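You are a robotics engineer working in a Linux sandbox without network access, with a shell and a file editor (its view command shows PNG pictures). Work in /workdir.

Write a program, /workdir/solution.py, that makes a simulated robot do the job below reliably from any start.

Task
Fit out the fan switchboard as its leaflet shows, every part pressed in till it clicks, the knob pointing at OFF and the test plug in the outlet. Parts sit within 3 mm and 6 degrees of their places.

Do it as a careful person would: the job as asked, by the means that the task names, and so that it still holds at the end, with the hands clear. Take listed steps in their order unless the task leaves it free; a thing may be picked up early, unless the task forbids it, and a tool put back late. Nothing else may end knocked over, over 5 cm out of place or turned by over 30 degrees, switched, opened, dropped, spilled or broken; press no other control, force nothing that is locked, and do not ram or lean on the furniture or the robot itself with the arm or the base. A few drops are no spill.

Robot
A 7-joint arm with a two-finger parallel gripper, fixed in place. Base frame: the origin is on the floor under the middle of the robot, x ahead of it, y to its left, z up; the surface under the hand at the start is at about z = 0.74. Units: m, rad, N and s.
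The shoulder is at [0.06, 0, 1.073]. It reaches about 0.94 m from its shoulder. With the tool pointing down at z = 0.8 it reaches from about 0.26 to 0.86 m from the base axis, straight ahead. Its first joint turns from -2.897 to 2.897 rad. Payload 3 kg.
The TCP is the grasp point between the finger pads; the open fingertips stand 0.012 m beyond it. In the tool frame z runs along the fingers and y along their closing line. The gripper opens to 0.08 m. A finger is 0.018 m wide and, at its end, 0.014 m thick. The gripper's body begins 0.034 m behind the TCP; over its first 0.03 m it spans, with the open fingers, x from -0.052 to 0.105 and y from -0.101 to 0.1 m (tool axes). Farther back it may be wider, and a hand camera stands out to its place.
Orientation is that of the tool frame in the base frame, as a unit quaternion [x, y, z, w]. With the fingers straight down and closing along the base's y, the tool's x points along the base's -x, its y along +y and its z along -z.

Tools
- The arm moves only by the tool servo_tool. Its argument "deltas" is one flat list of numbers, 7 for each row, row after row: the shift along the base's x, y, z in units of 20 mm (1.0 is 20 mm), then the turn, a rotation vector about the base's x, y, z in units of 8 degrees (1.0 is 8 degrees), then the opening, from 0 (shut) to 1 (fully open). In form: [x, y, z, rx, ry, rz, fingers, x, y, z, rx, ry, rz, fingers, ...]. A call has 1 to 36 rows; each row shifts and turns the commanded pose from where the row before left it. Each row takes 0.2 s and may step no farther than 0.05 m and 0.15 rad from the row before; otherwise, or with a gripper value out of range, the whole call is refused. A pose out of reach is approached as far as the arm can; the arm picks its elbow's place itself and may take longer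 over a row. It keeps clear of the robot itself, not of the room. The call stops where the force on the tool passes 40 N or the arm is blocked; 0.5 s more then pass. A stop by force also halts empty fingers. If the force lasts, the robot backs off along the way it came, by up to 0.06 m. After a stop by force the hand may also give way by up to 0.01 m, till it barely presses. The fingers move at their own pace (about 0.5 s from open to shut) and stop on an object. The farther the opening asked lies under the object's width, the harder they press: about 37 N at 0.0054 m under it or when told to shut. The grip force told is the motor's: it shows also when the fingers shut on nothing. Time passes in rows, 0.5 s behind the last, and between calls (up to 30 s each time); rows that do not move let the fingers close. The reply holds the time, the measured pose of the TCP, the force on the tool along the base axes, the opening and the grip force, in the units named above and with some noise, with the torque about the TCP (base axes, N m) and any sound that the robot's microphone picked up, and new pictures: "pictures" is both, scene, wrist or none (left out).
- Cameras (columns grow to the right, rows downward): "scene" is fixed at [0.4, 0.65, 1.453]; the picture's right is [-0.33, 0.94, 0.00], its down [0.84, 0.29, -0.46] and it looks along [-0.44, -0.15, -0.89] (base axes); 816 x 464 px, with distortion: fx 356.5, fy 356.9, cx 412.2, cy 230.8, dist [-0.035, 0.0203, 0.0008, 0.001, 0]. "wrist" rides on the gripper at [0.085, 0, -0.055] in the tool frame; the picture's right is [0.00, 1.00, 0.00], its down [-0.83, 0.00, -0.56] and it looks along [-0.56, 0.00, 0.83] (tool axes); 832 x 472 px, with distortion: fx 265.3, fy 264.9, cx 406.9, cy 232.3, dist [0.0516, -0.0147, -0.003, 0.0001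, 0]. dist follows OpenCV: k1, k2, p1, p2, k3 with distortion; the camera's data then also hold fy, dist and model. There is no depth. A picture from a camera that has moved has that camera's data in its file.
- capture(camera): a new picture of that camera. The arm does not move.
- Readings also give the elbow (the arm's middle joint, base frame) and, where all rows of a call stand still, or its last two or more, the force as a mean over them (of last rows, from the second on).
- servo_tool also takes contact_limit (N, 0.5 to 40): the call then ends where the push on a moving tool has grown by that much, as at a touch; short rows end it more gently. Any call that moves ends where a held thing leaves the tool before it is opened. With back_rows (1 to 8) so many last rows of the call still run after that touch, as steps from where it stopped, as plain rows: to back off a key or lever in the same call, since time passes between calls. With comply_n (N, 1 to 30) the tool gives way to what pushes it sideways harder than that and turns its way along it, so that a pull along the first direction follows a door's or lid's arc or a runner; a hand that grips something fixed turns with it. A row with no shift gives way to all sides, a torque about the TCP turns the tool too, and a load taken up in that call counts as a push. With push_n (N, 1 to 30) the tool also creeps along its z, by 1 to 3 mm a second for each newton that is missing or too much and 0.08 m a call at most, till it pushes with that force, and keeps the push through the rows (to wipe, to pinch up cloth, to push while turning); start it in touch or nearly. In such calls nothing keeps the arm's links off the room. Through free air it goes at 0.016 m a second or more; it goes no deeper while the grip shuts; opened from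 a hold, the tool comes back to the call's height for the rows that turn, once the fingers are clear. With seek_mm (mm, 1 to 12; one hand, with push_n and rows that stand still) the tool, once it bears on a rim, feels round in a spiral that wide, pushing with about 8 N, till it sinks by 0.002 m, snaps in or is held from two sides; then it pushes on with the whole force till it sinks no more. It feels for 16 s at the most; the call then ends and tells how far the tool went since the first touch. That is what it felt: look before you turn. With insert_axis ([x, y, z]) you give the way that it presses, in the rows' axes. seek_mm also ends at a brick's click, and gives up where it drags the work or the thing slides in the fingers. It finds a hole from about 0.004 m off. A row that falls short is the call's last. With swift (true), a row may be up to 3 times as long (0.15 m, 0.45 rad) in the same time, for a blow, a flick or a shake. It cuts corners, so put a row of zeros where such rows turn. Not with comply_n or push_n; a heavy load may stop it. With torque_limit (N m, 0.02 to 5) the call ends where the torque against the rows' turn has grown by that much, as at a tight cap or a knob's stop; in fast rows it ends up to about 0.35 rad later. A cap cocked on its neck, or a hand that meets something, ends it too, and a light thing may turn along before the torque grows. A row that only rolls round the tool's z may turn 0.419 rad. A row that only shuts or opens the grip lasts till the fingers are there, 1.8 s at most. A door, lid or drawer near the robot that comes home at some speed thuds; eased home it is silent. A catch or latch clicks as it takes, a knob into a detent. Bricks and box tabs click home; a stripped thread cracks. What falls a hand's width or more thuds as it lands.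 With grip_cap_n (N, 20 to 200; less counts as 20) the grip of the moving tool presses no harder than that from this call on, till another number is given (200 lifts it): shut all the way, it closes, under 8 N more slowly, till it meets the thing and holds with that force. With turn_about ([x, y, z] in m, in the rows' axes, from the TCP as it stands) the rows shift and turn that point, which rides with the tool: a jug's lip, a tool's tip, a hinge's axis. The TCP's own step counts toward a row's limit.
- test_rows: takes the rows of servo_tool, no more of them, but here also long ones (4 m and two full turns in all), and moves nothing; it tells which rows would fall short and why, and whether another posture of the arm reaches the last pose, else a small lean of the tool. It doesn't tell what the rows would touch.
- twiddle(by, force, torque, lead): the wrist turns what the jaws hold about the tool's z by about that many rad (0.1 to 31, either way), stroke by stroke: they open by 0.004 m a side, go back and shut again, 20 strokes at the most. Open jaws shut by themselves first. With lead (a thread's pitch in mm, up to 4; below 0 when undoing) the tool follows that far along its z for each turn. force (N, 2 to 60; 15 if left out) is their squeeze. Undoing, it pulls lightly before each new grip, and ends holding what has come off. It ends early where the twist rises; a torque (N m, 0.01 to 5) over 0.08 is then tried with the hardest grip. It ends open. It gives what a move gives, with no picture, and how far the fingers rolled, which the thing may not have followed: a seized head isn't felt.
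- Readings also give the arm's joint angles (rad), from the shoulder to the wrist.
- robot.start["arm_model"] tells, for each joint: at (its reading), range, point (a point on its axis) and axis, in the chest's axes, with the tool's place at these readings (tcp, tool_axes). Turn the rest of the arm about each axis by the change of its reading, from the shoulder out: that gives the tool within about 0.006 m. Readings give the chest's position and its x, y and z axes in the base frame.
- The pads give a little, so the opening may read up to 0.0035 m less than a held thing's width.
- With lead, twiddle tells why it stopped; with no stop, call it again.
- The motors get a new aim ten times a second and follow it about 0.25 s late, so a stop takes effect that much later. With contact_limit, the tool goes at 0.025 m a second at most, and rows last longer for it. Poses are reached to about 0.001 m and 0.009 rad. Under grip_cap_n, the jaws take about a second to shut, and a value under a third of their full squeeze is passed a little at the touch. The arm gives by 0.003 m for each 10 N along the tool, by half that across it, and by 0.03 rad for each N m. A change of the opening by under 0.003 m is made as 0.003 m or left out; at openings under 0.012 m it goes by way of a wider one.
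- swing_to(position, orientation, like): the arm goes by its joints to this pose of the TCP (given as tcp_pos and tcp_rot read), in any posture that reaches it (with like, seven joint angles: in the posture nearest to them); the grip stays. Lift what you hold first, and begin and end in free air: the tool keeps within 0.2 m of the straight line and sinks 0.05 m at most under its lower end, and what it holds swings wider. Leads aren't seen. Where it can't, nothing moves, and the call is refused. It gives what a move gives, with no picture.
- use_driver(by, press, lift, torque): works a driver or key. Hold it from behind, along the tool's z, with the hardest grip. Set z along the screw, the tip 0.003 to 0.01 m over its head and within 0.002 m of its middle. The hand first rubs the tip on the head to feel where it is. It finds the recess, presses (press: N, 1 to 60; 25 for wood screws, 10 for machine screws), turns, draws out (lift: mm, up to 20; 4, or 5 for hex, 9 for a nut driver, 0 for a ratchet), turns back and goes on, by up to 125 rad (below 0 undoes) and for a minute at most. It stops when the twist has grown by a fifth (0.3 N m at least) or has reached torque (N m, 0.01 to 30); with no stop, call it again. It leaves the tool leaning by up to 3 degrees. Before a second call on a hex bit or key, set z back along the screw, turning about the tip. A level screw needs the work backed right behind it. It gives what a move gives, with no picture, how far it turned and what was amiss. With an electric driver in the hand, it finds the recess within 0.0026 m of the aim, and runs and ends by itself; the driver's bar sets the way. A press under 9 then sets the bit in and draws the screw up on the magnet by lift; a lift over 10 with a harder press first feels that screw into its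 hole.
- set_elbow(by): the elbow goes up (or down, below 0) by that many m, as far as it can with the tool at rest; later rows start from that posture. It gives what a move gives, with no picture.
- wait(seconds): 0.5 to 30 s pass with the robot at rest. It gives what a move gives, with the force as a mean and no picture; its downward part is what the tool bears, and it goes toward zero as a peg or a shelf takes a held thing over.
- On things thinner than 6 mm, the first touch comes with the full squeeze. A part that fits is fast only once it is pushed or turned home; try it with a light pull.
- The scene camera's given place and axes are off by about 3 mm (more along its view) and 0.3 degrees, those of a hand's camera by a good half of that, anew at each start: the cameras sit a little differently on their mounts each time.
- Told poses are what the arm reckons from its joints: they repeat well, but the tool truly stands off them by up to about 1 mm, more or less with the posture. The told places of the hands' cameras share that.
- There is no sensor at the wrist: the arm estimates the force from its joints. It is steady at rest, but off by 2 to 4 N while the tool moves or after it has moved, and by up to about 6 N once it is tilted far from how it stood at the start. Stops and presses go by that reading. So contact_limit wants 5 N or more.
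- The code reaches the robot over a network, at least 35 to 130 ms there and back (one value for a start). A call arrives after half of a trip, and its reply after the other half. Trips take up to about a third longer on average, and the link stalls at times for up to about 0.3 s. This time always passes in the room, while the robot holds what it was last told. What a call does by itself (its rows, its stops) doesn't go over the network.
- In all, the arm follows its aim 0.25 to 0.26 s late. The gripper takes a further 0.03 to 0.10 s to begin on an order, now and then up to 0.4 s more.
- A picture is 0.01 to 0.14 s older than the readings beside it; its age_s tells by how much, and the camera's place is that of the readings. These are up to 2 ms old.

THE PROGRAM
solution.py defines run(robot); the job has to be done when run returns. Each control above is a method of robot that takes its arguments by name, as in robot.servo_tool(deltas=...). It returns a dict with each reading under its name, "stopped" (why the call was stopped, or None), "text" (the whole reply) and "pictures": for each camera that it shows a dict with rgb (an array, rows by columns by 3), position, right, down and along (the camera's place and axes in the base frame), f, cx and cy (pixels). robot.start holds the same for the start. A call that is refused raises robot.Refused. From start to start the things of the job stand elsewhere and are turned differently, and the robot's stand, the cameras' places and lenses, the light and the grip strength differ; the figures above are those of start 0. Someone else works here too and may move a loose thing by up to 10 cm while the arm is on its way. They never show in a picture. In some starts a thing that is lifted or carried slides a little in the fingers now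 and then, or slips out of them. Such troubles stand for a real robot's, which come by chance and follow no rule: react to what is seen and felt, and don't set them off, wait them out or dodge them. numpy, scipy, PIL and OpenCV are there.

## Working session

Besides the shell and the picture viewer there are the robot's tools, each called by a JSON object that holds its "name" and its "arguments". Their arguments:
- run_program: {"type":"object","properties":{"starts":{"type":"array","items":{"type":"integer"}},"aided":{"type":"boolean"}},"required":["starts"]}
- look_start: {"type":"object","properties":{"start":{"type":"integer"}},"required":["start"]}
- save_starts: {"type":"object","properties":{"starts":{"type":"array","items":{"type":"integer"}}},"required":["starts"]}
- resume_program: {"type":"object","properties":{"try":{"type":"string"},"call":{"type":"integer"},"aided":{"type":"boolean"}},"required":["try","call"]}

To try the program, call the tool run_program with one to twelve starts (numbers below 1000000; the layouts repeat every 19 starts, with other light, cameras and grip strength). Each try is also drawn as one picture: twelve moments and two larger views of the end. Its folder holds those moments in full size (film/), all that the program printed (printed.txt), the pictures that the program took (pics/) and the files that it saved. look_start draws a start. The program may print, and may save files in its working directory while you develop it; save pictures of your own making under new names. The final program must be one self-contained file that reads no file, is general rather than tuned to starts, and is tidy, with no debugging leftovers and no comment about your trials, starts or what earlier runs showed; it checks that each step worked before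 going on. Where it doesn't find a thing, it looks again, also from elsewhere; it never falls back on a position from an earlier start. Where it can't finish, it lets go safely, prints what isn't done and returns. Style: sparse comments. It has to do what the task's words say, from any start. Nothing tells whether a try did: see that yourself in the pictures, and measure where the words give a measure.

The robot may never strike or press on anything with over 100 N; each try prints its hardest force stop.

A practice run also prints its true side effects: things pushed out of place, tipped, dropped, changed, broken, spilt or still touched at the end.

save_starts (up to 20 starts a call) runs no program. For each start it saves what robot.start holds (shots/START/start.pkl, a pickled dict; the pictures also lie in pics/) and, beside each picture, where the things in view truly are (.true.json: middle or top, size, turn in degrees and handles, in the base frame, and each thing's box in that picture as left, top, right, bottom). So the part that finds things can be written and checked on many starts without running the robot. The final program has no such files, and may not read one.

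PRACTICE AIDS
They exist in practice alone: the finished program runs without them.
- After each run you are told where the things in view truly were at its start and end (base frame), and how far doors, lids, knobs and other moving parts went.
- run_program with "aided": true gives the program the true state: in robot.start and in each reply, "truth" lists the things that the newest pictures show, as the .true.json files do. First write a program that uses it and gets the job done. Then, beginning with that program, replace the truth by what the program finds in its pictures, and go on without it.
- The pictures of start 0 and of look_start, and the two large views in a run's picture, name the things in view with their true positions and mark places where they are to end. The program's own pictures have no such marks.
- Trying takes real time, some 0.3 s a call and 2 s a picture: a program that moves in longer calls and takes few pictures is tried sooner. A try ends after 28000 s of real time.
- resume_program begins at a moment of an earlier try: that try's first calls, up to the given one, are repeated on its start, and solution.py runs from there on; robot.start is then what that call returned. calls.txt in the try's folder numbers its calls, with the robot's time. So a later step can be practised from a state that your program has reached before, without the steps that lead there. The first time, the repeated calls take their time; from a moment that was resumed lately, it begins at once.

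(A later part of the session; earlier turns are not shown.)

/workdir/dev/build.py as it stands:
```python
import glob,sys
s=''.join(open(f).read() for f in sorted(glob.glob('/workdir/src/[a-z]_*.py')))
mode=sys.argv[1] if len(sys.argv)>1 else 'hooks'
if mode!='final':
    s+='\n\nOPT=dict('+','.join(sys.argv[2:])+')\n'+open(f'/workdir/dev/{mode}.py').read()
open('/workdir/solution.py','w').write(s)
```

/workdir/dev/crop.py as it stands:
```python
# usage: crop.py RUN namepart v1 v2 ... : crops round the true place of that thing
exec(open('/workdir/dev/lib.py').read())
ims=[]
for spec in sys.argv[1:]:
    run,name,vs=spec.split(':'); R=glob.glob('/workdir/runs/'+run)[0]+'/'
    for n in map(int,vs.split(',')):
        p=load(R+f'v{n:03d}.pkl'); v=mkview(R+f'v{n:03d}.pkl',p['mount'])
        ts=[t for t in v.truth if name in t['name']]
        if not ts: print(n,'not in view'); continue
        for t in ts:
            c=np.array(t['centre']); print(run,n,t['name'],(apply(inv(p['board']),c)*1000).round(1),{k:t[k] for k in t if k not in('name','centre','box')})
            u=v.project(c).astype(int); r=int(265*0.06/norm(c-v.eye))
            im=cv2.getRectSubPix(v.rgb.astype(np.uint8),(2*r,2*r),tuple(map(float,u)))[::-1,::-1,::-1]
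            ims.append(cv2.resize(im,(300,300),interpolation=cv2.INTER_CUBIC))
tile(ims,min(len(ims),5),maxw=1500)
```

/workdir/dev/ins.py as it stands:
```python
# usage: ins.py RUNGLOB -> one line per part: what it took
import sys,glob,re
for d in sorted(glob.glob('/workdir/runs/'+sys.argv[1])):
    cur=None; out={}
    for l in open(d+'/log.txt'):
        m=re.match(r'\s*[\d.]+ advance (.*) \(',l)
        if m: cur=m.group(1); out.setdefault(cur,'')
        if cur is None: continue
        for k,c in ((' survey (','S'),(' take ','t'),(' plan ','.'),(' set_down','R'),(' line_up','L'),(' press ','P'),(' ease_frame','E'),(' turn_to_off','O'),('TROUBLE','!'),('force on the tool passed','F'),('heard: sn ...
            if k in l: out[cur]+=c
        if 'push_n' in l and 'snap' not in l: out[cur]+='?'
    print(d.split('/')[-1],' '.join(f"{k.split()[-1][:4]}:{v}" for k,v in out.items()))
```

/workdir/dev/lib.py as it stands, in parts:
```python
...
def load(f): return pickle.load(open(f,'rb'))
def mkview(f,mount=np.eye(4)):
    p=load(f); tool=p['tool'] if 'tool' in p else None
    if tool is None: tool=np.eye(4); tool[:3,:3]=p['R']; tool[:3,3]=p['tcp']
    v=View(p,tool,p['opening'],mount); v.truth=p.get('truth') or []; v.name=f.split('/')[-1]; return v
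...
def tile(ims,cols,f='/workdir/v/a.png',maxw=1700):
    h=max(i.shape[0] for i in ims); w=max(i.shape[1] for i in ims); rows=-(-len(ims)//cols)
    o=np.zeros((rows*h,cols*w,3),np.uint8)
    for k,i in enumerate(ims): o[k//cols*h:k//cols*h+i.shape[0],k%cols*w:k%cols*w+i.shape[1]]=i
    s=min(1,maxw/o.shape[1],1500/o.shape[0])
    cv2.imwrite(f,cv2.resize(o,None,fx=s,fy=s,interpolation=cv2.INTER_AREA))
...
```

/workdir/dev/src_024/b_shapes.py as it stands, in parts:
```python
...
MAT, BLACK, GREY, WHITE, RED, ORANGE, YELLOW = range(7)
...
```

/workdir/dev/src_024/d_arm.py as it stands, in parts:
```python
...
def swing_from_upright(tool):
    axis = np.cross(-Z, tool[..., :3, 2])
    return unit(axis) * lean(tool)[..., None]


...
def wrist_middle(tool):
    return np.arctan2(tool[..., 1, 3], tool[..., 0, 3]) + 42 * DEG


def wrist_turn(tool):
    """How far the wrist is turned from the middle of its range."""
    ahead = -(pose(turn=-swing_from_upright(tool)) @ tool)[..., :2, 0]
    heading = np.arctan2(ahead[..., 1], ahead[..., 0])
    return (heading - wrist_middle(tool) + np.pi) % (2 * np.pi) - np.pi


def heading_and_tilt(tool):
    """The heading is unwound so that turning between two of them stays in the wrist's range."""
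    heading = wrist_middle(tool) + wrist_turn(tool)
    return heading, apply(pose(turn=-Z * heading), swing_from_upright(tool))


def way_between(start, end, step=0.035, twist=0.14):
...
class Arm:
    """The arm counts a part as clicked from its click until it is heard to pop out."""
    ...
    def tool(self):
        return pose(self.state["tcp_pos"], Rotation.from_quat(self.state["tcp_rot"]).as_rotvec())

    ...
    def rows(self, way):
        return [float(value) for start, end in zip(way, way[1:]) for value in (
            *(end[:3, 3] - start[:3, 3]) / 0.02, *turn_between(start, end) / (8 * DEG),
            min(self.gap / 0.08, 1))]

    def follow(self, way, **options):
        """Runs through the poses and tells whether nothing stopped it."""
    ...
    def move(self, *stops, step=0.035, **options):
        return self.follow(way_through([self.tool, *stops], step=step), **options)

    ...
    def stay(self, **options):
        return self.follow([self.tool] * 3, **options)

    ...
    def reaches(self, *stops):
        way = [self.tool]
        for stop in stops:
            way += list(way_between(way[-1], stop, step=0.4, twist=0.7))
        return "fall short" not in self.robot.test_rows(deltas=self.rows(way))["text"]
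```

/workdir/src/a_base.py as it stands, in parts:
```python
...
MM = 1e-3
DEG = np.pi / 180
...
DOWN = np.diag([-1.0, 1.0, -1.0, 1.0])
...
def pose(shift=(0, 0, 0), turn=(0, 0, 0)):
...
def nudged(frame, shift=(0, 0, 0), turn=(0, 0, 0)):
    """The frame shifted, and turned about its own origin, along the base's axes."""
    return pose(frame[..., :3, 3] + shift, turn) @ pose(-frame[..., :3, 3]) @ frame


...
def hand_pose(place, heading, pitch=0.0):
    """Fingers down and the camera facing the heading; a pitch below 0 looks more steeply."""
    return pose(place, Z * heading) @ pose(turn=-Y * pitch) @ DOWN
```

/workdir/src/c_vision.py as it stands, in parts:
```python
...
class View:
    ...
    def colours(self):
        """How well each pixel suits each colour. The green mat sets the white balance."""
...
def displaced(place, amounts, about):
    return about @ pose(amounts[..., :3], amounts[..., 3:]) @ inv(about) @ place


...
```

{"name": "run_program", "arguments": {"starts": [116,117,118,119], "aided": true}}

```text
start 116: the program ran to its end; ended at 1066 s after 628 calls; force stops 0; side effects: none; picture: runs/026_start116/film.png
truly, at the start (base frame, m): black fuse module middle [0.134, 0.399, 0.758], turned 179.0 degrees; red lamp module middle [0.232, 0.351, 0.755], turned -108.0 degrees; white switch module middle [0.085, 0.508, 0.756], turned -138.0 degrees; grey regulator module middle [0.299, 0.292, 0.759], turned -104.0 degrees; white switch module middle [0.373, 0.356, 0.756], turned -4.0 degrees; white outlet module middle [0.002, 0.535, 0.754], turned -139.0 degrees; cover frame middle [0.292, 0.614, 0.745], turned -43.0 degrees; speed knob middle [0.123, 0.652, 0.749], turned -43.0 degrees; orange test plug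 middle [0.447, 0.532, 0.761], turned -43.0 degrees; red t-shirt middle [0.509, 0.215, 0.757], its own corners (two of the hem, then the upper outer ends) [[0.619, 0.241, 0.757], [0.474, 0.302, 0.753], [0.348, 0.128, 0.761], [0.444, 0.095, 0.784]], the middle of its top edge [0.504, 0.154, 0.741], 36% lying open
truly, at the end (base frame, m): black fuse module middle [0.192, 0.537, 0.78], turned 135.0 degrees; red lamp module middle [0.208, 0.521, 0.778], turned -45.0 degrees; white switch module middle [0.271, 0.457, 0.778], turned -45.0 degrees; grey regulator module middle [0.299, 0.292, 0.759], turned -104.0 degrees; white switch module middle [0.224, 0.505, 0.778], turned 135.0 degrees; white outlet module middle [0.002, 0.535, 0.754], turned -139.0 degrees; cover frame middle [0.292, 0.614, 0.745], turned -43.0 degrees; speed knob middle [0.123, 0.652, 0.749], turned -43.0 degrees; orange test plug middle [0.447, 0.532, 0.761], turned -43.0 degrees; red t-shirt middle [0.509, 0.215, 0.757], its own corners (two of the hem, then the upper outer ends) [[0.619, 0.241, 0.757], [0.474, 0.302, 0.753], [0.348, 0.128, 0.761], [0.444, 0.095, 0.784]], the middle of its top edge [0.504, 0.154, 0.741], 36% lying open; switchboard leaflet middle [0.474, 0.734, 0.873], turned -49.0 degrees
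 244.6 TROUBLE the lamp is not where it was
 510.0 TROUBLE the hand finds no way to take the second switch
 631.0 TROUBLE the second switch is not where it was
 694.9 TROUBLE the second switch is not where it was
 777.8 TROUBLE the hand finds no way to take the second switch
 824.4 TROUBLE the hand finds no way to take the regulator
 836.3 TROUBLE the hand finds no way to take the regulator
 858.8 TROUBLE the hand finds no way to take the regulator
 878.6 TROUBLE the hand finds no way to take the regulator
 904.0 TROUBLE the hand finds no way to take the regulator
 929.5 TROUBLE the hand finds no way to take the regulator
 954.0 TROUBLE the hand finds no way to take the regulator
 978.3 TROUBLE the hand finds no way to take the regulator
1003.9 TROUBLE the hand finds no way to take the regulator
1026.9 TROUBLE the hand finds no way to take the regulator
Stopped: the hand finds no way to take the regulator.
Not fitted: regulator, outlet, cover frame, knob, test plug.
1066.3 end {'calls': 624, 'views': 118}

start 117: the program ran to its end; ended at 378 s after 195 calls; force stops 0; side effects: none; picture: runs/026_start117/film.png
truly, at the start (base frame, m): black fuse module middle [0.373, -0.394, 0.758], turned 2.0 degrees; red lamp module middle [0.264, -0.278, 0.755], turned -60.0 degrees; white switch module middle [0.347, -0.298, 0.756], turned -146.0 degrees; grey regulator module middle [0.432, -0.448, 0.759], turned 6.0 degrees; white switch module middle [0.44, -0.162, 0.756], turned -140.0 degrees; white outlet module middle [0.548, -0.109, 0.754], turned -18.0 degrees; cover frame middle [0.641, -0.334, 0.745], turned -133.0 degrees; speed knob middle [0.732, -0.369, 0.749], turned -47.0 degrees; orange test plug middle [0.548, -0.485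, 0.763], turned -4.0 degrees; red t-shirt middle [0.25, -0.545, 0.757], its own corners (two of the hem, then the upper outer ends) [[0.277, -0.654, 0.757], [0.338, -0.51, 0.753], [0.164, -0.383, 0.761], [0.13, -0.479, 0.784]], the middle of its top edge [0.189, -0.54, 0.741], 36% lying open
truly, at the end (base frame, m): black fuse module middle [0.572, -0.227, 0.78], turned 45.0 degrees; red lamp module middle [0.556, -0.243, 0.778], turned 45.0 degrees; white switch module middle [0.434, -0.204, 0.751], turned 76.0 degrees; grey regulator module middle [0.432, -0.448, 0.759], turned 6.0 degrees; white switch module middle [0.54, -0.259, 0.778], turned -135.0 degrees; white outlet module middle [0.548, -0.109, 0.754], turned -18.0 degrees; cover frame middle [0.64, -0.335, 0.745], turned -133.0 degrees; speed knob middle [0.732, -0.369, 0.749], turned -47.0 degrees; orange test plug middle [0.548, -0.485, 0.763], turned -4.0 degrees; yellow scrap tray middle [0.693, -0.007, 0.752], turned -135.0 degrees; cracked impeller middle [0.822, -0.125, 0.756], turned -135.0 degrees; red t-shirt middle [0.25, -0.545, 0.757], its own corners (two of the hem, then the upper outer ends) [[0.277, -0.654, 0.757], [0.338, -0.51, 0.753], [0.164, -0.383, 0.761], [0.13, -0.479, 0.784]], the middle of its top edge [0.189, -0.54, 0.741], 36% lying open
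 374.9 TROUBLE the second switch is not where it was
solution.py:641: RuntimeWarning: invalid value encountered in divide
  promise = match / (area + area.max() / 5) - colour_around(shape, middles[picks], views)
 376.1 Traceback (most recent call last):
  File "solution.py", line 1642, in run
    try: _run(robot)
         ~~~~^^^^^^^
  File "solution.py", line 1557, in run
    job.work()
    ~~~~~~~~^^
  File "solution.py", line 1683, in _w
    for part in self.parts[:OPT['UPTO']]: self.install(part)
                                          ~~~~~~~~~~~~^^^^^^
  File "solution.py", line 1534, in install
    self.advance(part)
    ~~~~~~~~~~~~^^^^^^
  File "solution.py", line 1623, in g
    try: r = f(self, *a, **k)
             ~^^^^^^^^^^^^^^^
  File "solution.py", line 1500, in advance
    self.survey()
    ~~~~~~~~~~~^^
  File "solution.py", line 1623, in g
    try: r = f(self, *a, **k)
             ~^^^^^^^^^^^^^^^
  File "solution.py", line 1308, in survey
    self.calibrate(views)
    ~~~~~~~~~~~~~~^^^^^^^
  File "solution.py", line 1249, in calibrate
    seen = search(BOARD, spots, views, tries=1)[0].place
           ~~~~~~^^^^^^^^^^^^^^^^^^^^^^^^^^^^^^
  File "solution.py", line 655, in search
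    for spot in likely_spots(shape, spots, views, tries):
                ~~~~~~~~~~~~^^^^^^^^^^^^^^^^^^^^^^^^^^^^
  File "solution.py", line 637, in likely_spots
    places[picks] = climb(shape, places[picks], by_colour(shape, views, 4),
                                 ~~~~~~^^^^^^^
IndexError: arrays used as indices must be of integer (or boolean) type

 376.1 end {'calls': 192, 'views': 44}

start 118: the program ran to its end; ended at 929 s after 433 calls; force stops 0; side effects: none; picture: runs/026_start118/film.png
truly, at the start (base frame, m): black fuse module middle [0.107, 0.603, 0.758], turned -138.0 degrees; red lamp module middle [0.425, 0.408, 0.755], turned 178.0 degrees; white switch module middle [0.053, 0.448, 0.756], turned -124.0 degrees; grey regulator module middle [0.353, 0.285, 0.759], turned 123.0 degrees; white switch module middle [0.038, 0.556, 0.756], turned 102.0 degrees; white outlet module middle [0.123, 0.39, 0.754], turned 85.0 degrees; cover frame middle [0.302, 0.657, 0.745], turned -43.0 degrees; speed knob middle [0.075, 0.52, 0.749], turned -45.0 degrees; orange test plug middle [0.459, 0.531, 0.761], turned -76.0 degrees; yellow scrap tray middle [-0.028, 0.658, 0.752], turned -45.0 degrees; white grille middle [-0.159, 0.774, 0.822], turned -45.0 degrees
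truly, at the end (base frame, m): black fuse module middle [0.192, 0.537, 0.78], turned -45.0 degrees; red lamp module middle [0.208, 0.521, 0.778], turned -45.0 degrees; white switch module middle [0.224, 0.505, 0.778], turned -45.0 degrees; grey regulator module middle [0.248, 0.481, 0.782], turned -45.0 degrees; white switch module middle [0.272, 0.457, 0.778], turned -45.0 degrees; white outlet module middle [0.295, 0.433, 0.777], turned -45.0 degrees; cover frame middle [0.302, 0.658, 0.745], turned -43.0 degrees; speed knob middle [0.075, 0.52, 0.749], turned -45.0 degrees; orange test plug middle [0.459, 0.531, 0.761], turned -76.0 degrees; switchboard leaflet middle [0.46, 0.763, 0.873], turned -41.0 degrees; yellow scrap tray middle [-0.028, 0.658, 0.752], turned -45.0 degrees
 505.6 TROUBLE the second switch is not where it was
Not fitted: cover frame, knob, test plug.
 928.5 end {'calls': 427, 'views': 104}

start 119: the program ran to its end; ended at 1372 s after 601 calls; force stops 1, the hardest at 40 N; side effects: none; picture: runs/026_start119/film.png
truly, at the start (base frame, m): black fuse module middle [0.53, 0.095, 0.758], turned -22.0 degrees; red lamp module middle [0.529, 0.325, 0.755], turned -2.0 degrees; white switch module middle [0.495, 0.177, 0.756], turned 127.0 degrees; grey regulator module middle [0.628, -0.012, 0.759], turned 82.0 degrees; white switch module middle [0.481, 0.351, 0.756], turned 158.0 degrees; white outlet module middle [0.726, 0.373, 0.754], turned -47.0 degrees; cover frame middle [0.764, 0.183, 0.745], turned -88.0 degrees; speed knob middle [0.481, 0.258, 0.749], turned 68.0 degrees; orange test plug middle [0.786, 0.013, 0.762], turned 165.0 degrees
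truly, at the end (base frame, m): black fuse module middle [0.615, 0.244, 0.78], turned 90.0 degrees; red lamp module middle [0.615, 0.221, 0.778], turned 90.0 degrees; white switch module middle [0.615, 0.131, 0.778], turned -90.0 degrees; grey regulator module middle [0.615, 0.165, 0.782], turned -90.0 degrees; white switch module middle [0.615, 0.199, 0.778], turned 90.0 degrees; white outlet module middle [0.693, 0.157, 0.765], turned 20.0 degrees; cover frame middle [0.765, 0.183, 0.745], turned -88.0 degrees; speed knob middle [0.481, 0.258, 0.749], turned 68.0 degrees; orange test plug middle [0.786, 0.013, 0.762], turned 165.0 degrees; cracked impeller middle [0.72, 0.493, 0.756], turned -90.0 degrees; yellow scrap tray middle [0.545, 0.485, 0.752], turned -90.0 degrees; switchboard leaflet middle [0.943, 0.159, 0.873], turned -93.0 degrees; white grille middle [0.535, 0.66, 0.822], turned -90.0 degrees; red spinner nut middle [0.535, 0.66, 0.815], turned -90.0 degrees; exhaust fan leaflet middle [0.919, 0.66, 0.873], turned -90.0 degrees
 594.3 TROUBLE the outlet is not to be seen
 649.4 TROUBLE the outlet is not to be seen
 699.9 TROUBLE the hand finds no way to take the outlet
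 755.9 TROUBLE the outlet is not to be seen
 807.6 TROUBLE the hand finds no way to take the outlet
 899.2 TROUBLE the outlet is not where it was
 928.5 TROUBLE the outlet is not to be seen
 981.5 TROUBLE the outlet is not to be seen
1032.2 TROUBLE the outlet is not to be seen
1084.1 TROUBLE the outlet is not to be seen
1137.1 TROUBLE the outlet is not to be seen
1189.6 TROUBLE the outlet is not to be seen
1242.0 TROUBLE the hand finds no way to take the outlet
1296.5 TROUBLE the outlet is not to be seen
1347.1 TROUBLE the outlet is not to be seen
Stopped: the outlet is not to be seen.
Not fitted: outlet, cover frame, knob, test plug.
1372.2 end {'calls': 595, 'views': 173}
```

```bash
cd /workdir && python3 dev/build.py final; python3 dev/ins.py '026*'
```

```text
026_start116 fuse:St.D!St.L* lamp:t.D!St...!St.Rt..L* swit:t.D!St.L* swit:t.D!Stt!St.Rt..!St.!St.Rtt!St.L* regu:tt!Stt!Stt!Stt!Stt!Stt!Stt!Stt!Stt!Stt!S
026_start117 fuse:St.D!St.L* lamp:t.D!St.L* swit:t.D!St.L* swit:t.Rt.!S
026_start118 fuse:St.D!St.L* lamp:t.Rt.D!St.L* swit:t.D!St.L* swit:t.Rt..D!St.Rt..!St.Rt..Rt..L* regu:t.Rt.D!St.L* outl:t.D!St.Rt..Rt..L*
026_start119 fuse:St.D!St.L* lamp:t.D!St.L?F* swit:t.D!St.L* swit:t.D!St.Rt..L* regu:t.D!St.L* outl:t.D!S!S!Stt!S!Stt!St.!S!S!S!S!S!S!Stt!S!S!
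```

```bash
cd /workdir && grep -n "advance second switch" runs/026_start117/log.txt | head -3; tail -75 runs/026_start117/log.txt | head -42 | cut -c1-230; tail -32 runs/026_start117/calls.txt | cut -c1-250 | head -14
```

```text
260: 334.7 advance second switch (call 156)
278: 361.4 advance second switch (call 167)
288: 376.1 advance second switch (call 171)
 357.0   view 43
 357.0   track [  15.8 -107.9   -6.9   19.1  -91.4   24.7] moved [ -3.    0.1  -1.3  -1.   -3.7 -10.3] e0.68 c0.77 m0.00
 359.0    #165 n1 {'contact_limit': 6} [ -11.7 -120.   -11.2  164.8   48.5   20.5] miss [ 0.3 -0.  -0.2 -0.2  0.1 -0.4] F [-0.9, 0.2, 1.6] op 44.5 ['stopped in row 1: the force on the tool changed by as much a']
 360.0    #166 n1  [ -11.7 -120.   -11.2  164.8   48.5   20.5] miss [-0.1  0.  -0.  -0.  -0.  -0. ] F [-0.7, 0.1, 0.5] op 52.3 
 361.4    #167 n4  [ -11.3 -120.7   34.2  164.8   48.5   20.5] miss [ 0.   0.8 -0.3 -0.  -0.  -0. ] F [-0.7, -0.5, -0.2] op 52.3 
 361.4 advance second switch (call 167)
 361.4 take second switch (call 167)
 361.4  plan second switch grip [-11.3   0.  -31.5   0.   60.    0. ] gap 58 rest [ -60.  -120.   -39.5   -0.     0.   -90. ] 5.5s
 373.9    #169 n31  [ -14.3 -122.2   27.5  -39.7  145.6   10.5] miss [ 0.6  1.8  0.1  0.   0.3 -0.2] F [-0.6, 0.8, 0.7] op 58.1 
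 374.9    #170 n2 {'pictures': 'wrist'} [ -14.  -122.2   27.6  -39.7  145.6   10.5] miss [-0.3 -0.1  0.  -0.   0.  -0. ] F [-0.7, 0.8, 0.8] op 58.1 
 374.9   view 44
 374.9   track [  16.  -106.   -28.8   23.7  -87.4   24.2] moved [-0.4  0.5 -2.3  0.2  0.4 -0. ] e0.85 c-0.17 m0.00
 374.9 TROUBLE the second switch is not where it was
 374.9 free_hand (call 170)
 376.1    #171 n2  [ -13.3 -123.1   49.9  -39.6  145.9   11. ] miss [11.2 -1.1 19.7 -0.4  0.2  0.3] F [-0.4, 0.2, 0.7] op 58.1 
 376.1 advance second switch (call 171)
 376.1 survey (call 171)
 376.1    no reach [ -14.7   25.9  142.8  102.3 -121.8   23. ]
 376.1    no reach [  -8.7   32.5  142.8  102.3 -121.8   23. ]
 376.1    no reach [  -2.7   39.2  142.8  102.3 -121.8   23. ]
 376.1    no reach [-130.3  -20.5  118.1   37.7 -167.9    2.7]
 376.1    no reach [ -80.5   -7.2  118.1   37.7 -167.9    2.7]
 376.1    no reach [ -30.6    6.1  118.1   37.7 -167.9    2.7]
 376.1    no reach [-105.6 -104.1  106.1  107.3 -136.3    7.6]
 376.1    no reach [ -74.7  -59.5  106.1  107.3 -136.3    7.6]
 376.1    no reach [ -43.8  -14.9  106.1  107.3 -136.3    7.6]
 376.1    no reach [ 122.1 -107.   109.4  150.4  -84.9   17.3]
 376.1    no reach [ 82.5 -65.2 109.4 150.4 -84.9  17.3]
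 376.1    no reach [ 42.9 -23.4 109.4 150.4 -84.9  17.3]
 376.1    no reach [105.6  35.6 108.6 178.5 -12.1  13.8]
 376.1    no reach [ 60.5  29.3 108.6 178.5 -12.1  13.8]
 376.1    no reach [ 15.4  22.9 108.6 178.5 -12.1  13.8]
 376.1    no reach [ 102.    89.2  113.8 -171.   -45.2  -14.7]
 376.1    no reach [  60.3   57.7  113.8 -171.   -45.2  -14.7]
 376.1    no reach [  18.7   26.2  113.8 -171.   -45.2  -14.7]
 376.1    no reach [-142.6  114.   114.5  177.4   -5.    27.1]
 376.1    no reach [-123.1   86.4  114.5  177.4   -5.    27.1]
 376.1    no reach [-103.6   58.8  114.5  177.4   -5.    27.1]
 376.1 Traceback (most recent call last):
  File "solution.py", line 1642, in run
    try: _run(robot)
         ~~~~^^^^^^^
164 349.4 s servo_tool
165 350.8 s servo_tool
166 356.1 s servo_tool
167 357.0 s servo_tool
168 359.0 s servo_tool
169 360.0 s servo_tool
170 361.4 s servo_tool
171 367.0 s test_rows
172 373.9 s servo_tool
173 374.9 s servo_tool
174 376.1 s servo_tool
175 376.1 s test_rows
176 376.2 s test_rows
177 376.3 s test_rows
```

```bash
cd /workdir && awk '$1>790 && $1<826' runs/026_start116/log.txt | cut -c1-200 | head -50; ls runs/026_start116 | grep -v pkl
```

```text
 802.9    #361 n9  [  11.4 -122.3   36.6 -173.1   46.1    1.6] miss [ 0.4 -0.4  0.6  0.1  0.1  0.3] F [0.1, 0.7, 1.0] op 58.0 
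 803.9    #362 n2 {'pictures': 'wrist'} [  11.2 -122.4   37.  -173.1   46.     1.8] miss [-0.1  0.2 -0.4  0.  -0.2 -0. ] F [-0.5, 0.4, 1.0] op 58.0 
 803.9   view 93
 803.9   track [   9.6 -121.6  -40.8   -0.2    1.4  -29.3] moved [-0.6 -0.  -0.1 -0.   0.   0.2] e0.83 c0.82 m0.00
 806.8    #363 n4 {'contact_limit': 8} [  10.3 -121.8   -8.  -173.7   45.4    2.1] miss [-0.   0.1  0.1 -0.3 -0.1 -0. ] F [-0.4, 0.2, 0.8] op 58.0 
 808.3    #364 n1  [  10.4 -121.8   -8.  -173.7   45.4    2.1] miss [ 0.  -0.1 -0.   0.   0.   0. ] F [-0.4, 0.1, 0.8] op 44.3 
 809.8    #365 n4  [  10.7 -122.4   36.8 -173.7   45.4    2.1] miss [0.4 0.  0.2 0.  0.  0. ] F [-1.4, -0.5, 1.2] op 44.3 
 809.8 insert second switch (call 365)
 811.8    #366 n6  [  32.8   -0.    53.3 -178.9   -0.1   -0.2] miss [-0.9 -0.4 -0.3  0.1  0.1 -0. ] F [-1.9, 2.3, 1.3] op 44.3 
 811.8 line_up second switch (call 366)
 812.9    #367 n2 {'pictures': 'wrist'} [  33.4   -0.7   53.3 -178.9    0.1   -0. ] miss [ 0.6  0.6 -0.  -0.  -0.1  0.1] F [-2.1, 1.9, 1.1] op 44.3 
 812.9   view 94
 812.9   track [32.9  0.5 19.8  1.1  0.1 -0. ] moved [-0.6  0.5 -0.4 -0.   0.1  0. ] e0.69 c0.93 m0.00
 814.5    #368 n4  [ 33.8  -0.9  36.4 180.    0.1   0.4] miss [-0.5  0.2  0.2 -0.1  0.1 -0.2] F [-1.2, 0.4, 1.9] op 44.3 
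 820.9    #369 n2 {'push_n': 26, 'seek_mm': 3, 'insert_axis': [0, 0, -1]} [  33.3   -0.8   15.3 -179.9   -0.1    1.5] miss [-0.6 -0.1 21.1  0.1 -1.2 -0. ] F [-0.9, -0.2, 2.6] op 44.3 ['the tool went s
 821.9    #370 n1  [  33.3   -0.8   15.3 -179.9   -0.1    1.5] miss [ 0.  0.  0.  0. -0.  0.] F [-0.1, 0.2, 0.5] op 49.0 
 823.3    #371 n4  [  32.9   -0.7   59.9 -179.9   -0.1    1.5] miss [-0.4 -0.4  0.4  0.  -0.   0. ] F [-1.4, 0.5, 1.0] op 49.0 
 823.3 inspect second switch (call 371)
 824.4    #372 n2 {'pictures': 'wrist'} [  32.9   -0.6   59.6 -179.9   -0.1    1.5] miss [ 0.1 -0.1  0.3  0.  -0.   0. ] F [-1.5, 0.5, 1.0] op 49.0 
 824.4   view 95
 824.4   track [ 32.6   0.1 -17.7   0.1   0.6   0.2] moved [-1.2  0.1  0.3  0.1  0.6  0.2] e0.66 c0.92 m0.00
 824.4  seen second switch click [-1.2  0.1  0.3  0.1  0.6  0.2]
 824.4 advance regulator (call 372)
 824.4 take regulator (call 372)
 824.4    no reach [  -0.    0.   15. -180.    0.    0.]
 824.4    no reach [  -0.    0.   15.    0. -180.   -0.]
 824.4 TROUBLE the hand finds no way to take the regulator
 824.4 free_hand (call 376)
calls.txt
film
film.png
log.txt
map1.png
map10.png
map11.png
map12.png
map13.png
map14.png
map15.png
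map16.png
map17.png
map18.png
map19.png
map2.png
map20.png
map3.png
map4.png
map5.png
map6.png
map7.png
map8.png
map9.png
pics
printed.txt
solution.py
```

```bash
cd /workdir && awk '$2>822 && $2<826' runs/026_start116/calls.txt; cat > dev/probe.py <<'EOF'
def run(robot):
    np.set_printoptions(precision=2, suppress=True)
    arm = Arm(robot); arm.stay()
    print([k for k in arm.state]); print(arm.state['text'][:700])
    print(robot.start.get('arm_model') and [(j['range']) for j in robot.start['arm_model']['joints']] if 0 else '')
    for name, goal in (('up', nudged(arm.tool, Z * 0.05)), ('level', hand_pose(arm.tool[:3, 3] + Z * 0.08, wrist_middle(arm.tool))),
                       ('same', hand_pose(arm.tool[:3, 3] + Z * 0.08, heading_and_tilt(arm.tool)[0]))):
        way = [arm.tool, *way_between(arm.tool, goal, step=0.4, twist=0.7)]
        print(name, wrist_turn(arm.tool) / DEG, robot.test_rows(deltas=arm.rows(way))['text'])
EOF
python3 dev/build.py probe; python3 - <<'EOF'
import pickle
s=pickle.load(open('/workdir/shots/0/start.pkl','rb')) if __import__('os').path.exists('/workdir/shots/0/start.pkl') else None
print(s and s['arm_model'])
EOF
```

```text
375 823.3 s servo_tool
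376 824.4 s servo_tool
377 824.8 s test_rows
378 824.9 s test_rows
379 825.2 s test_rows
380 825.3 s test_rows
{'at': [0.76882, -0.24609, 0.93375, 2.28202, 0.23265, 1.01997, 1.56469], 'range': [[-2.86234, 2.86234], [-1.72788, 1.72788], [-2.86234, 2.86234], [0.10472, 3.03687], [-2.86234, 2.86234], [-0.57596, 3.12414], [-3.64774, 2.07694]], 'point': [[0.06, 0.0, 0.0], [0.06, 0.0, 0.0], [0.0047, -0.0535, 0.3065], [-0.0072, 0.0272, 0.3184], [-0.024, 0.3966, 0.1859], [-0.024, 0.3966, 0.1859], [-0.0236, 0.4846, 0.0789]], 'axis': [[0.0, 0.0, 1.0], [-0.6953, 0.7187, 0.0], [-0.1751, -0.1694, 0.9699], [-0.9739, -0.1146, -0.1958], [0.005, 0.8522, -0.5233], [-1.0, 0.0062, 0.0006], [-0.0006, 0.0002, -1.0]], 'slides': [False, False, False, False, False, False, False], 'tcp': [-0.0236, 0.4846, -0.0211], 'tool_axes': [[-1.0, 0.0001, 0.0006], [0.0001, 1.0, 0.0002], [-0.0006, 0.0002, -1.0]]}
```

{"name": "resume_program", "arguments": {"try": "026_start117", "call": 174, "aided": true}}

```text
start 117: the program ran to its end; ended at 377 s after 4 calls; force stops 0; side effects: none; picture: runs/027_start117/film.png
truly, at the start (base frame, m): black fuse module middle [0.373, -0.394, 0.758], turned 2.0 degrees; red lamp module middle [0.264, -0.278, 0.755], turned -60.0 degrees; white switch module middle [0.347, -0.298, 0.756], turned -146.0 degrees; grey regulator module middle [0.432, -0.448, 0.759], turned 6.0 degrees; white switch module middle [0.44, -0.162, 0.756], turned -140.0 degrees; white outlet module middle [0.548, -0.109, 0.754], turned -18.0 degrees; cover frame middle [0.641, -0.334, 0.745], turned -133.0 degrees; speed knob middle [0.732, -0.369, 0.749], turned -47.0 degrees; orange test plug middle [0.548, -0.485, 0.763], turned -4.0 degrees;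 red t-shirt middle [0.25, -0.545, 0.757], its own corners (two of the hem, then the upper outer ends) [[0.277, -0.654, 0.757], [0.338, -0.51, 0.753], [0.164, -0.383, 0.761], [0.13, -0.479, 0.784]], the middle of its top edge [0.189, -0.54, 0.741], 36% lying open
truly, at the end (base frame, m): black fuse module middle [0.572, -0.227, 0.78], turned 45.0 degrees; red lamp module middle [0.556, -0.243, 0.778], turned 45.0 degrees; white switch module middle [0.434, -0.204, 0.751], turned 76.0 degrees; grey regulator module middle [0.432, -0.448, 0.759], turned 6.0 degrees; white switch module middle [0.54, -0.259, 0.778], turned -135.0 degrees; white outlet module middle [0.548, -0.109, 0.754], turned -18.0 degrees; cover frame middle [0.64, -0.335, 0.745], turned -133.0 degrees; speed knob middle [0.732, -0.369, 0.749], turned -47.0 degrees; orange test plug middle [0.548, -0.485, 0.763], turned -4.0 degrees; yellow scrap tray middle [0.693, -0.007, 0.752], turned -135.0 degrees; cracked impeller middle [0.822, -0.125, 0.756], turned -135.0 degrees; red t-shirt middle [0.25, -0.545, 0.757], its own corners (two of the hem, then the upper outer ends) [[0.277, -0.654, 0.757], [0.338, -0.51, 0.753], [0.164, -0.383, 0.761], [0.13, -0.479, 0.784]], the middle of its top edge [0.189, -0.54, 0.741], 36% lying open
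['stopped', 'text', 't', 'tcp_pos', 'tcp_rot', 'ft_force', 'mean force', 'torque', 'opening', 'finger_force', 'joint angles', 'elbow', "joints allow a turn about the tool's z of", 'chest position', 'chest axes', 'truth', 'pictures']
t: 377.0
tcp_pos: [0.4378, -0.1867, 0.8295]
tcp_rot: [0.765, 0.591, -0.2, 0.16]
ft_force: [-0.4, 0.2, 0.5]
mean force: [-0.41, 0.24, 0.61]
torque: [0.0, -0.07, 0.05]
opening: 0.0581
finger_force: 0.0
joint angles: [0.391, 0.677, -0.602, 2.075, 2.859, -0.567, -1.185]
elbow: [0.3101, 0.0519, 1.2767]
joints allow a turn about the tool's z of: [3.142, -2.443]
chest position: [0.0, -0.0, 1.0729]
chest axes: [[1.0, 0.0, 0.0], [0.0, 1.0, 0.0], [0.0, 0.0, 1.0]]

up -123.5284648697277 would fall short: row 1 (row 1: joint 5, 6 at its end (1 is at the shoulder); short by 0.041 m and 0.017 rad; another posture of the arm reaches the last pose)
level -123.5284648697277 would fall short: row 4 (row 4: joint 5, 6 at its end (1 is at the shoulder); short by 0.019 m and 0.541 rad; another posture of the arm reaches the last pose)
same -123.5284648697277 would fall short: row 1 (row 1: joint 5, 6 at its end (1 is at the shoulder); short by 0.068 m and 0.436 rad; another posture of the arm reaches the last pose)
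```

```bash
cd /workdir && cat > dev/probe.py <<'EOF'
import pickle
def way_between(start, end, step=0.035, twist=0.14):
    h0, h1 = (wrist_middle(t) + wrist_turn(t) for t in (start, end)); t0, t1 = swing_from_upright(start), swing_from_upright(end)
    shift = end[:3, 3] - start[:3, 3]
    count = int(max(1, np.ceil(norm(shift) / step), np.ceil((abs(h1 - h0) + norm(t1 - t0)) / twist)))
    s = np.arange(1, count + 1)[:, None] / count
    return pose(start[:3, 3] + shift * s, t0 + (t1 - t0) * s) @ pose(turn=Z * (h0 + (h1 - h0) * s)) @ DOWN
def run(robot):
    np.set_printoptions(precision=2, suppress=True)
    arm = Arm(robot); rng = np.random.default_rng(1); out = []
    az0 = np.arctan2(arm.tool[1, 3], arm.tool[0, 3]); home = hand_pose((0.45 * np.cos(az0), 0.45 * np.sin(az0), 1.05), az0)
    for k in range(150):
        r = rng.uniform(0.33, 0.56); az = az0 + rng.uniform(-0.3, 0.3); pitch = rng.uniform(-50, 55) * (rng.random() < 0.8)
        goal = hand_pose((r * np.cos(az), r * np.sin(az), 0.89), az + (42 + rng.uniform(-150, 150)) * DEG, pitch * DEG)
        ok = arm.reaches(goal)
        rad = np.array([np.cos(az), np.sin(az), 0]); z = goal[:3, 2]
        row = [r, np.arctan2(z @ rad, -z[2]) / DEG, np.arcsin(z @ np.cross(Z, rad)) / DEG, wrist_turn(goal) / DEG, ok]
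        if ok:
            arm.move(goal); q = arm.state['joint angles']
            out.append(row + [norm((arm.tool - goal)[:3, 3]) / MM, *q])
            if abs(q[4]) > 1.9:
                arm.follow([arm.tool] + [displaced(arm.tool, np.r_[0, 0, 0, np.cross(rad, Z) * a], pose((0.06, 0, 1.073))) for a in (0.05, 0.1, 0.15, 0.2)])
                t0 = arm.state['t']; up = arm.tool[2, 3]
                try: arm.state = robot.swing_to(position=list(home[:3, 3]), orientation=list(Rotation.from_matrix(home[:3, :3]).as_quat()), like=[az0, 0, 0, 2.2, 0, 1.0, 0.8])
                except robot.Refused as e: print('refused', e)
                if sum(abs(o[10]) > 1.9 for o in out) < 4: print(k, q, f'{up:.2f}', arm.state['joint angles'], f"{arm.state['t'] - t0:.1f}s", arm.state['stopped'])
        else: out.append(row + [0] * 8)
    pickle.dump(np.array(out, float), open('wrist.pkl', 'wb'))
EOF
python3 dev/build.py probe
```

```text
(no output)
```

{"name": "run_program", "arguments": {"starts": [119], "aided": true}}

```text
start 119: the program ran to its end; ended at 587 s after 296 calls; force stops 0; side effects: none; picture: runs/028_start119/film.png
truly, at the start (base frame, m): black fuse module middle [0.53, 0.095, 0.758], turned -22.0 degrees; red lamp module middle [0.529, 0.325, 0.755], turned -2.0 degrees; white switch module middle [0.495, 0.177, 0.756], turned 127.0 degrees; grey regulator module middle [0.628, -0.012, 0.759], turned 82.0 degrees; white switch module middle [0.481, 0.351, 0.756], turned 158.0 degrees; white outlet module middle [0.726, 0.373, 0.754], turned -47.0 degrees; cover frame middle [0.764, 0.183, 0.745], turned -88.0 degrees; speed knob middle [0.481, 0.258, 0.749], turned 68.0 degrees; orange test plug middle [0.786,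 0.013, 0.762], turned 165.0 degrees
truly, at the end (base frame, m): black fuse module middle [0.53, 0.095, 0.758], turned -22.0 degrees; red lamp module middle [0.529, 0.325, 0.755], turned -2.0 degrees; white switch module middle [0.495, 0.177, 0.756], turned 127.0 degrees; grey regulator module middle [0.628, -0.012, 0.759], turned 82.0 degrees; white switch module middle [0.481, 0.351, 0.756], turned 158.0 degrees; white outlet module middle [0.726, 0.373, 0.754], turned -47.0 degrees; cover frame middle [0.764, 0.183, 0.745], turned -88.0 degrees; speed knob middle [0.481, 0.258, 0.749], turned 68.0 degrees; yellow scrap tray middle [0.545, 0.485, 0.752], turned -90.0 degrees; cracked impeller middle [0.72, 0.493, 0.756], turned -90.0 degrees
106 [-0.567, -0.251, 1.363, 2.803, 2.073, -0.033, -1.415] 0.96 [0.735, -0.485, -0.393, 2.581, -0.209, 1.025, 0.213] 3.8s None
```

```bash
cd /workdir && python3 dev/build.py final; cat > dev/tw.py <<'EOF'
import pickle,numpy as np,sys,cv2,glob
a=pickle.load(open(glob.glob(f'/workdir/runs/{sys.argv[1]}/wrist.pkl')[0],'rb'))
ok=a[:,4]>0
print('n',len(a),'unreach',(~ok).sum(),'miss>3',(a[:,5]>3).sum(),'flipped',(np.abs(a[:,10])>1.9).sum())
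np.set_printoptions(precision=2,suppress=True,linewidth=150)
print('r out side turn ok miss j3 j5 j6 j7')
for r in a[(np.abs(a[:,10])>1.45)|(a[:,5]>3)|~ok]: print(f'{r[0]:.2f} {r[1]:4.0f} {r[2]:4.0f} {r[3]:5.0f} {r[4]:.0f} {r[5]:.0f}',r[[8,10,11,12]])
g=a[ok&(np.abs(a[:,10])<0.7)]
A=np.c_[np.ones(len(g)),g[:,0],g[:,1],np.abs(g[:,2])]; c=np.linalg.lstsq(A,np.degrees(g[:,11]),rcond=None)[0]; print(c,np.std(A@c-np.degrees(g[:,11])))
EOF
python3 dev/tw.py 028*
```

```text
n 150 unreach 9 miss>3 0 flipped 1
r out side turn ok miss j3 j5 j6 j7
0.46   24   11   -15 1 0 [ 0.65  1.57  0.13 -1.77]
0.50   38   29     0 1 1 [ 0.78  1.86  0.53 -2.49]
0.34   51   -5   -49 0 0 [0. 0. 0. 0.]
0.44   -2  -16  -140 0 0 [0. 0. 0. 0.]
0.38   53    1   -40 0 0 [0. 0. 0. 0.]
0.39   32  -13   -65 0 0 [0. 0. 0. 0.]
0.44   -2  -15  -139 0 0 [0. 0. 0. 0.]
0.41   29  -39  -101 0 0 [0. 0. 0. 0.]
0.45   22   16    -5 1 1 [ 0.92  1.5   0.31 -1.87]
0.41   26   -4   -52 1 0 [ 1.36  2.07 -0.03 -1.42]
0.53   30  -41    78 1 0 [-1.86 -1.61  1.17 -0.64]
0.37   16  -12   101 0 0 [0. 0. 0. 0.]
0.34   41   -8   -54 0 0 [0. 0. 0. 0.]
0.51   26   -9   -61 1 1 [-2.42 -1.6   0.14  1.75]
0.37   34   -3   -48 0 0 [0. 0. 0. 0.]
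[16.71 29.31 -1.21  0.19] 3.4190338756501357
```

```bash
cd /workdir && grep -n "DROPPED outlet" -A60 runs/026_start119/log.txt | grep -E "view|outlet" | head -12; cat > dev/t5.py <<'EOF'
exec(open('/workdir/dev/lib.py').read())
R='/workdir/runs/026_start117/'
ims=[]
for n in (43,44):
    p=load(R+f'v{n:03d}.pkl'); v=mkview(R+f'v{n:03d}.pkl',p['mount'])
    ims+= [v.rgb[::-1,::-1,::-1].astype(np.uint8), (np.dstack([v.colours[...,WHITE],v.colours[...,MAT],v.colours[...,BLACK]]).clip(0,1)*255).astype(np.uint8)[::-1,::-1]]
tile(ims,2,maxw=1400)
EOF
OMP_NUM_THREADS=1 python3 dev/t5.py
```

```text
447: 565.5    DROPPED outlet [-14.4  19.2  88.4 160.   80.4   0.2]
450- 565.5 advance outlet (call 275)
454- 572.1   view 68
457- 576.5   view 69
460- 580.0   view 70
463- 583.5   view 71
466- 587.5   view 72
469- 590.3   view 73
472- 594.3   view 74
474- 594.3    outlet None
478- 594.3 TROUBLE the outlet is not to be seen
480- 594.3 advance outlet (call 296)
```

View /workdir/v/a.png

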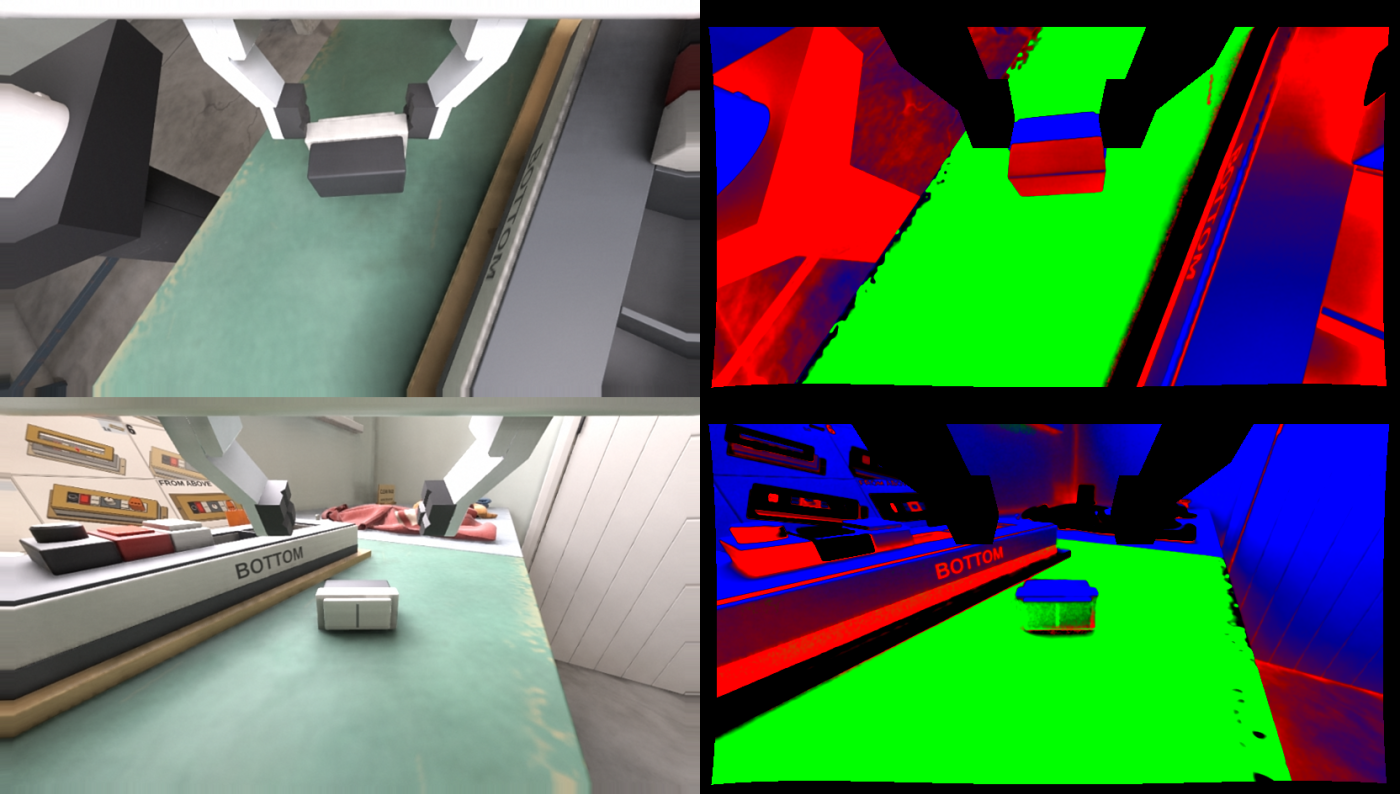

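```bash
cd /workdir && OMP_NUM_THREADS=1 python3 dev/crop.py 026_start119:outlet:68,69,70,71,72,73,74 | head -1; grep -E "^ *[0-9.]+ +outlet|TROUBLE|plan outlet" runs/026_start119/log.txt | tail -32 | cut -c1-150 | grep -v None | head -20
```

```text
026_start119 68 white outlet module [  8.4  77.  -14.5] {'size': [0.044, 0.045, 0.029], 'yaw': 20.0, 'tilt': 62, 'foot_top_z': [0.738, 0.791]}
 565.5 TROUBLE practice drop
 594.3 TROUBLE the outlet is not to be seen
 649.4 TROUBLE the outlet is not to be seen
 699.9    outlet [ 244.8  258.7  -10.  -125.9 -126.2  -13.4]
 699.9 TROUBLE the hand finds no way to take the outlet
 755.9 TROUBLE the outlet is not to be seen
 807.6    outlet [247.7 229.9 -20.3 -91.4  -1.   -6.7]
 807.6 TROUBLE the hand finds no way to take the outlet
 864.1    outlet [ 166.4 -217.1  -19.6   -0.8 -134.1  117.7]
 864.1  plan outlet grip [  0.  -12.6 -21.6 -80.2  80.2  61.5] gap 58 rest [ 105.5 -124.   -17.   -69.3   69.3  -69.3] 5.6s
 899.2 TROUBLE the outlet is not where it was
 928.5 TROUBLE the outlet is not to be seen
 981.5 TROUBLE the outlet is not to be seen
1032.2 TROUBLE the outlet is not to be seen
1084.1 TROUBLE the outlet is not to be seen
1137.1 TROUBLE the outlet is not to be seen
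1189.6 TROUBLE the outlet is not to be seen
1242.0    outlet [244.3 254.6 -13.1 -76.8 -86.1 -67.2]
1242.0 TROUBLE the hand finds no way to take the outlet
1296.5 TROUBLE the outlet is not to be seen
```

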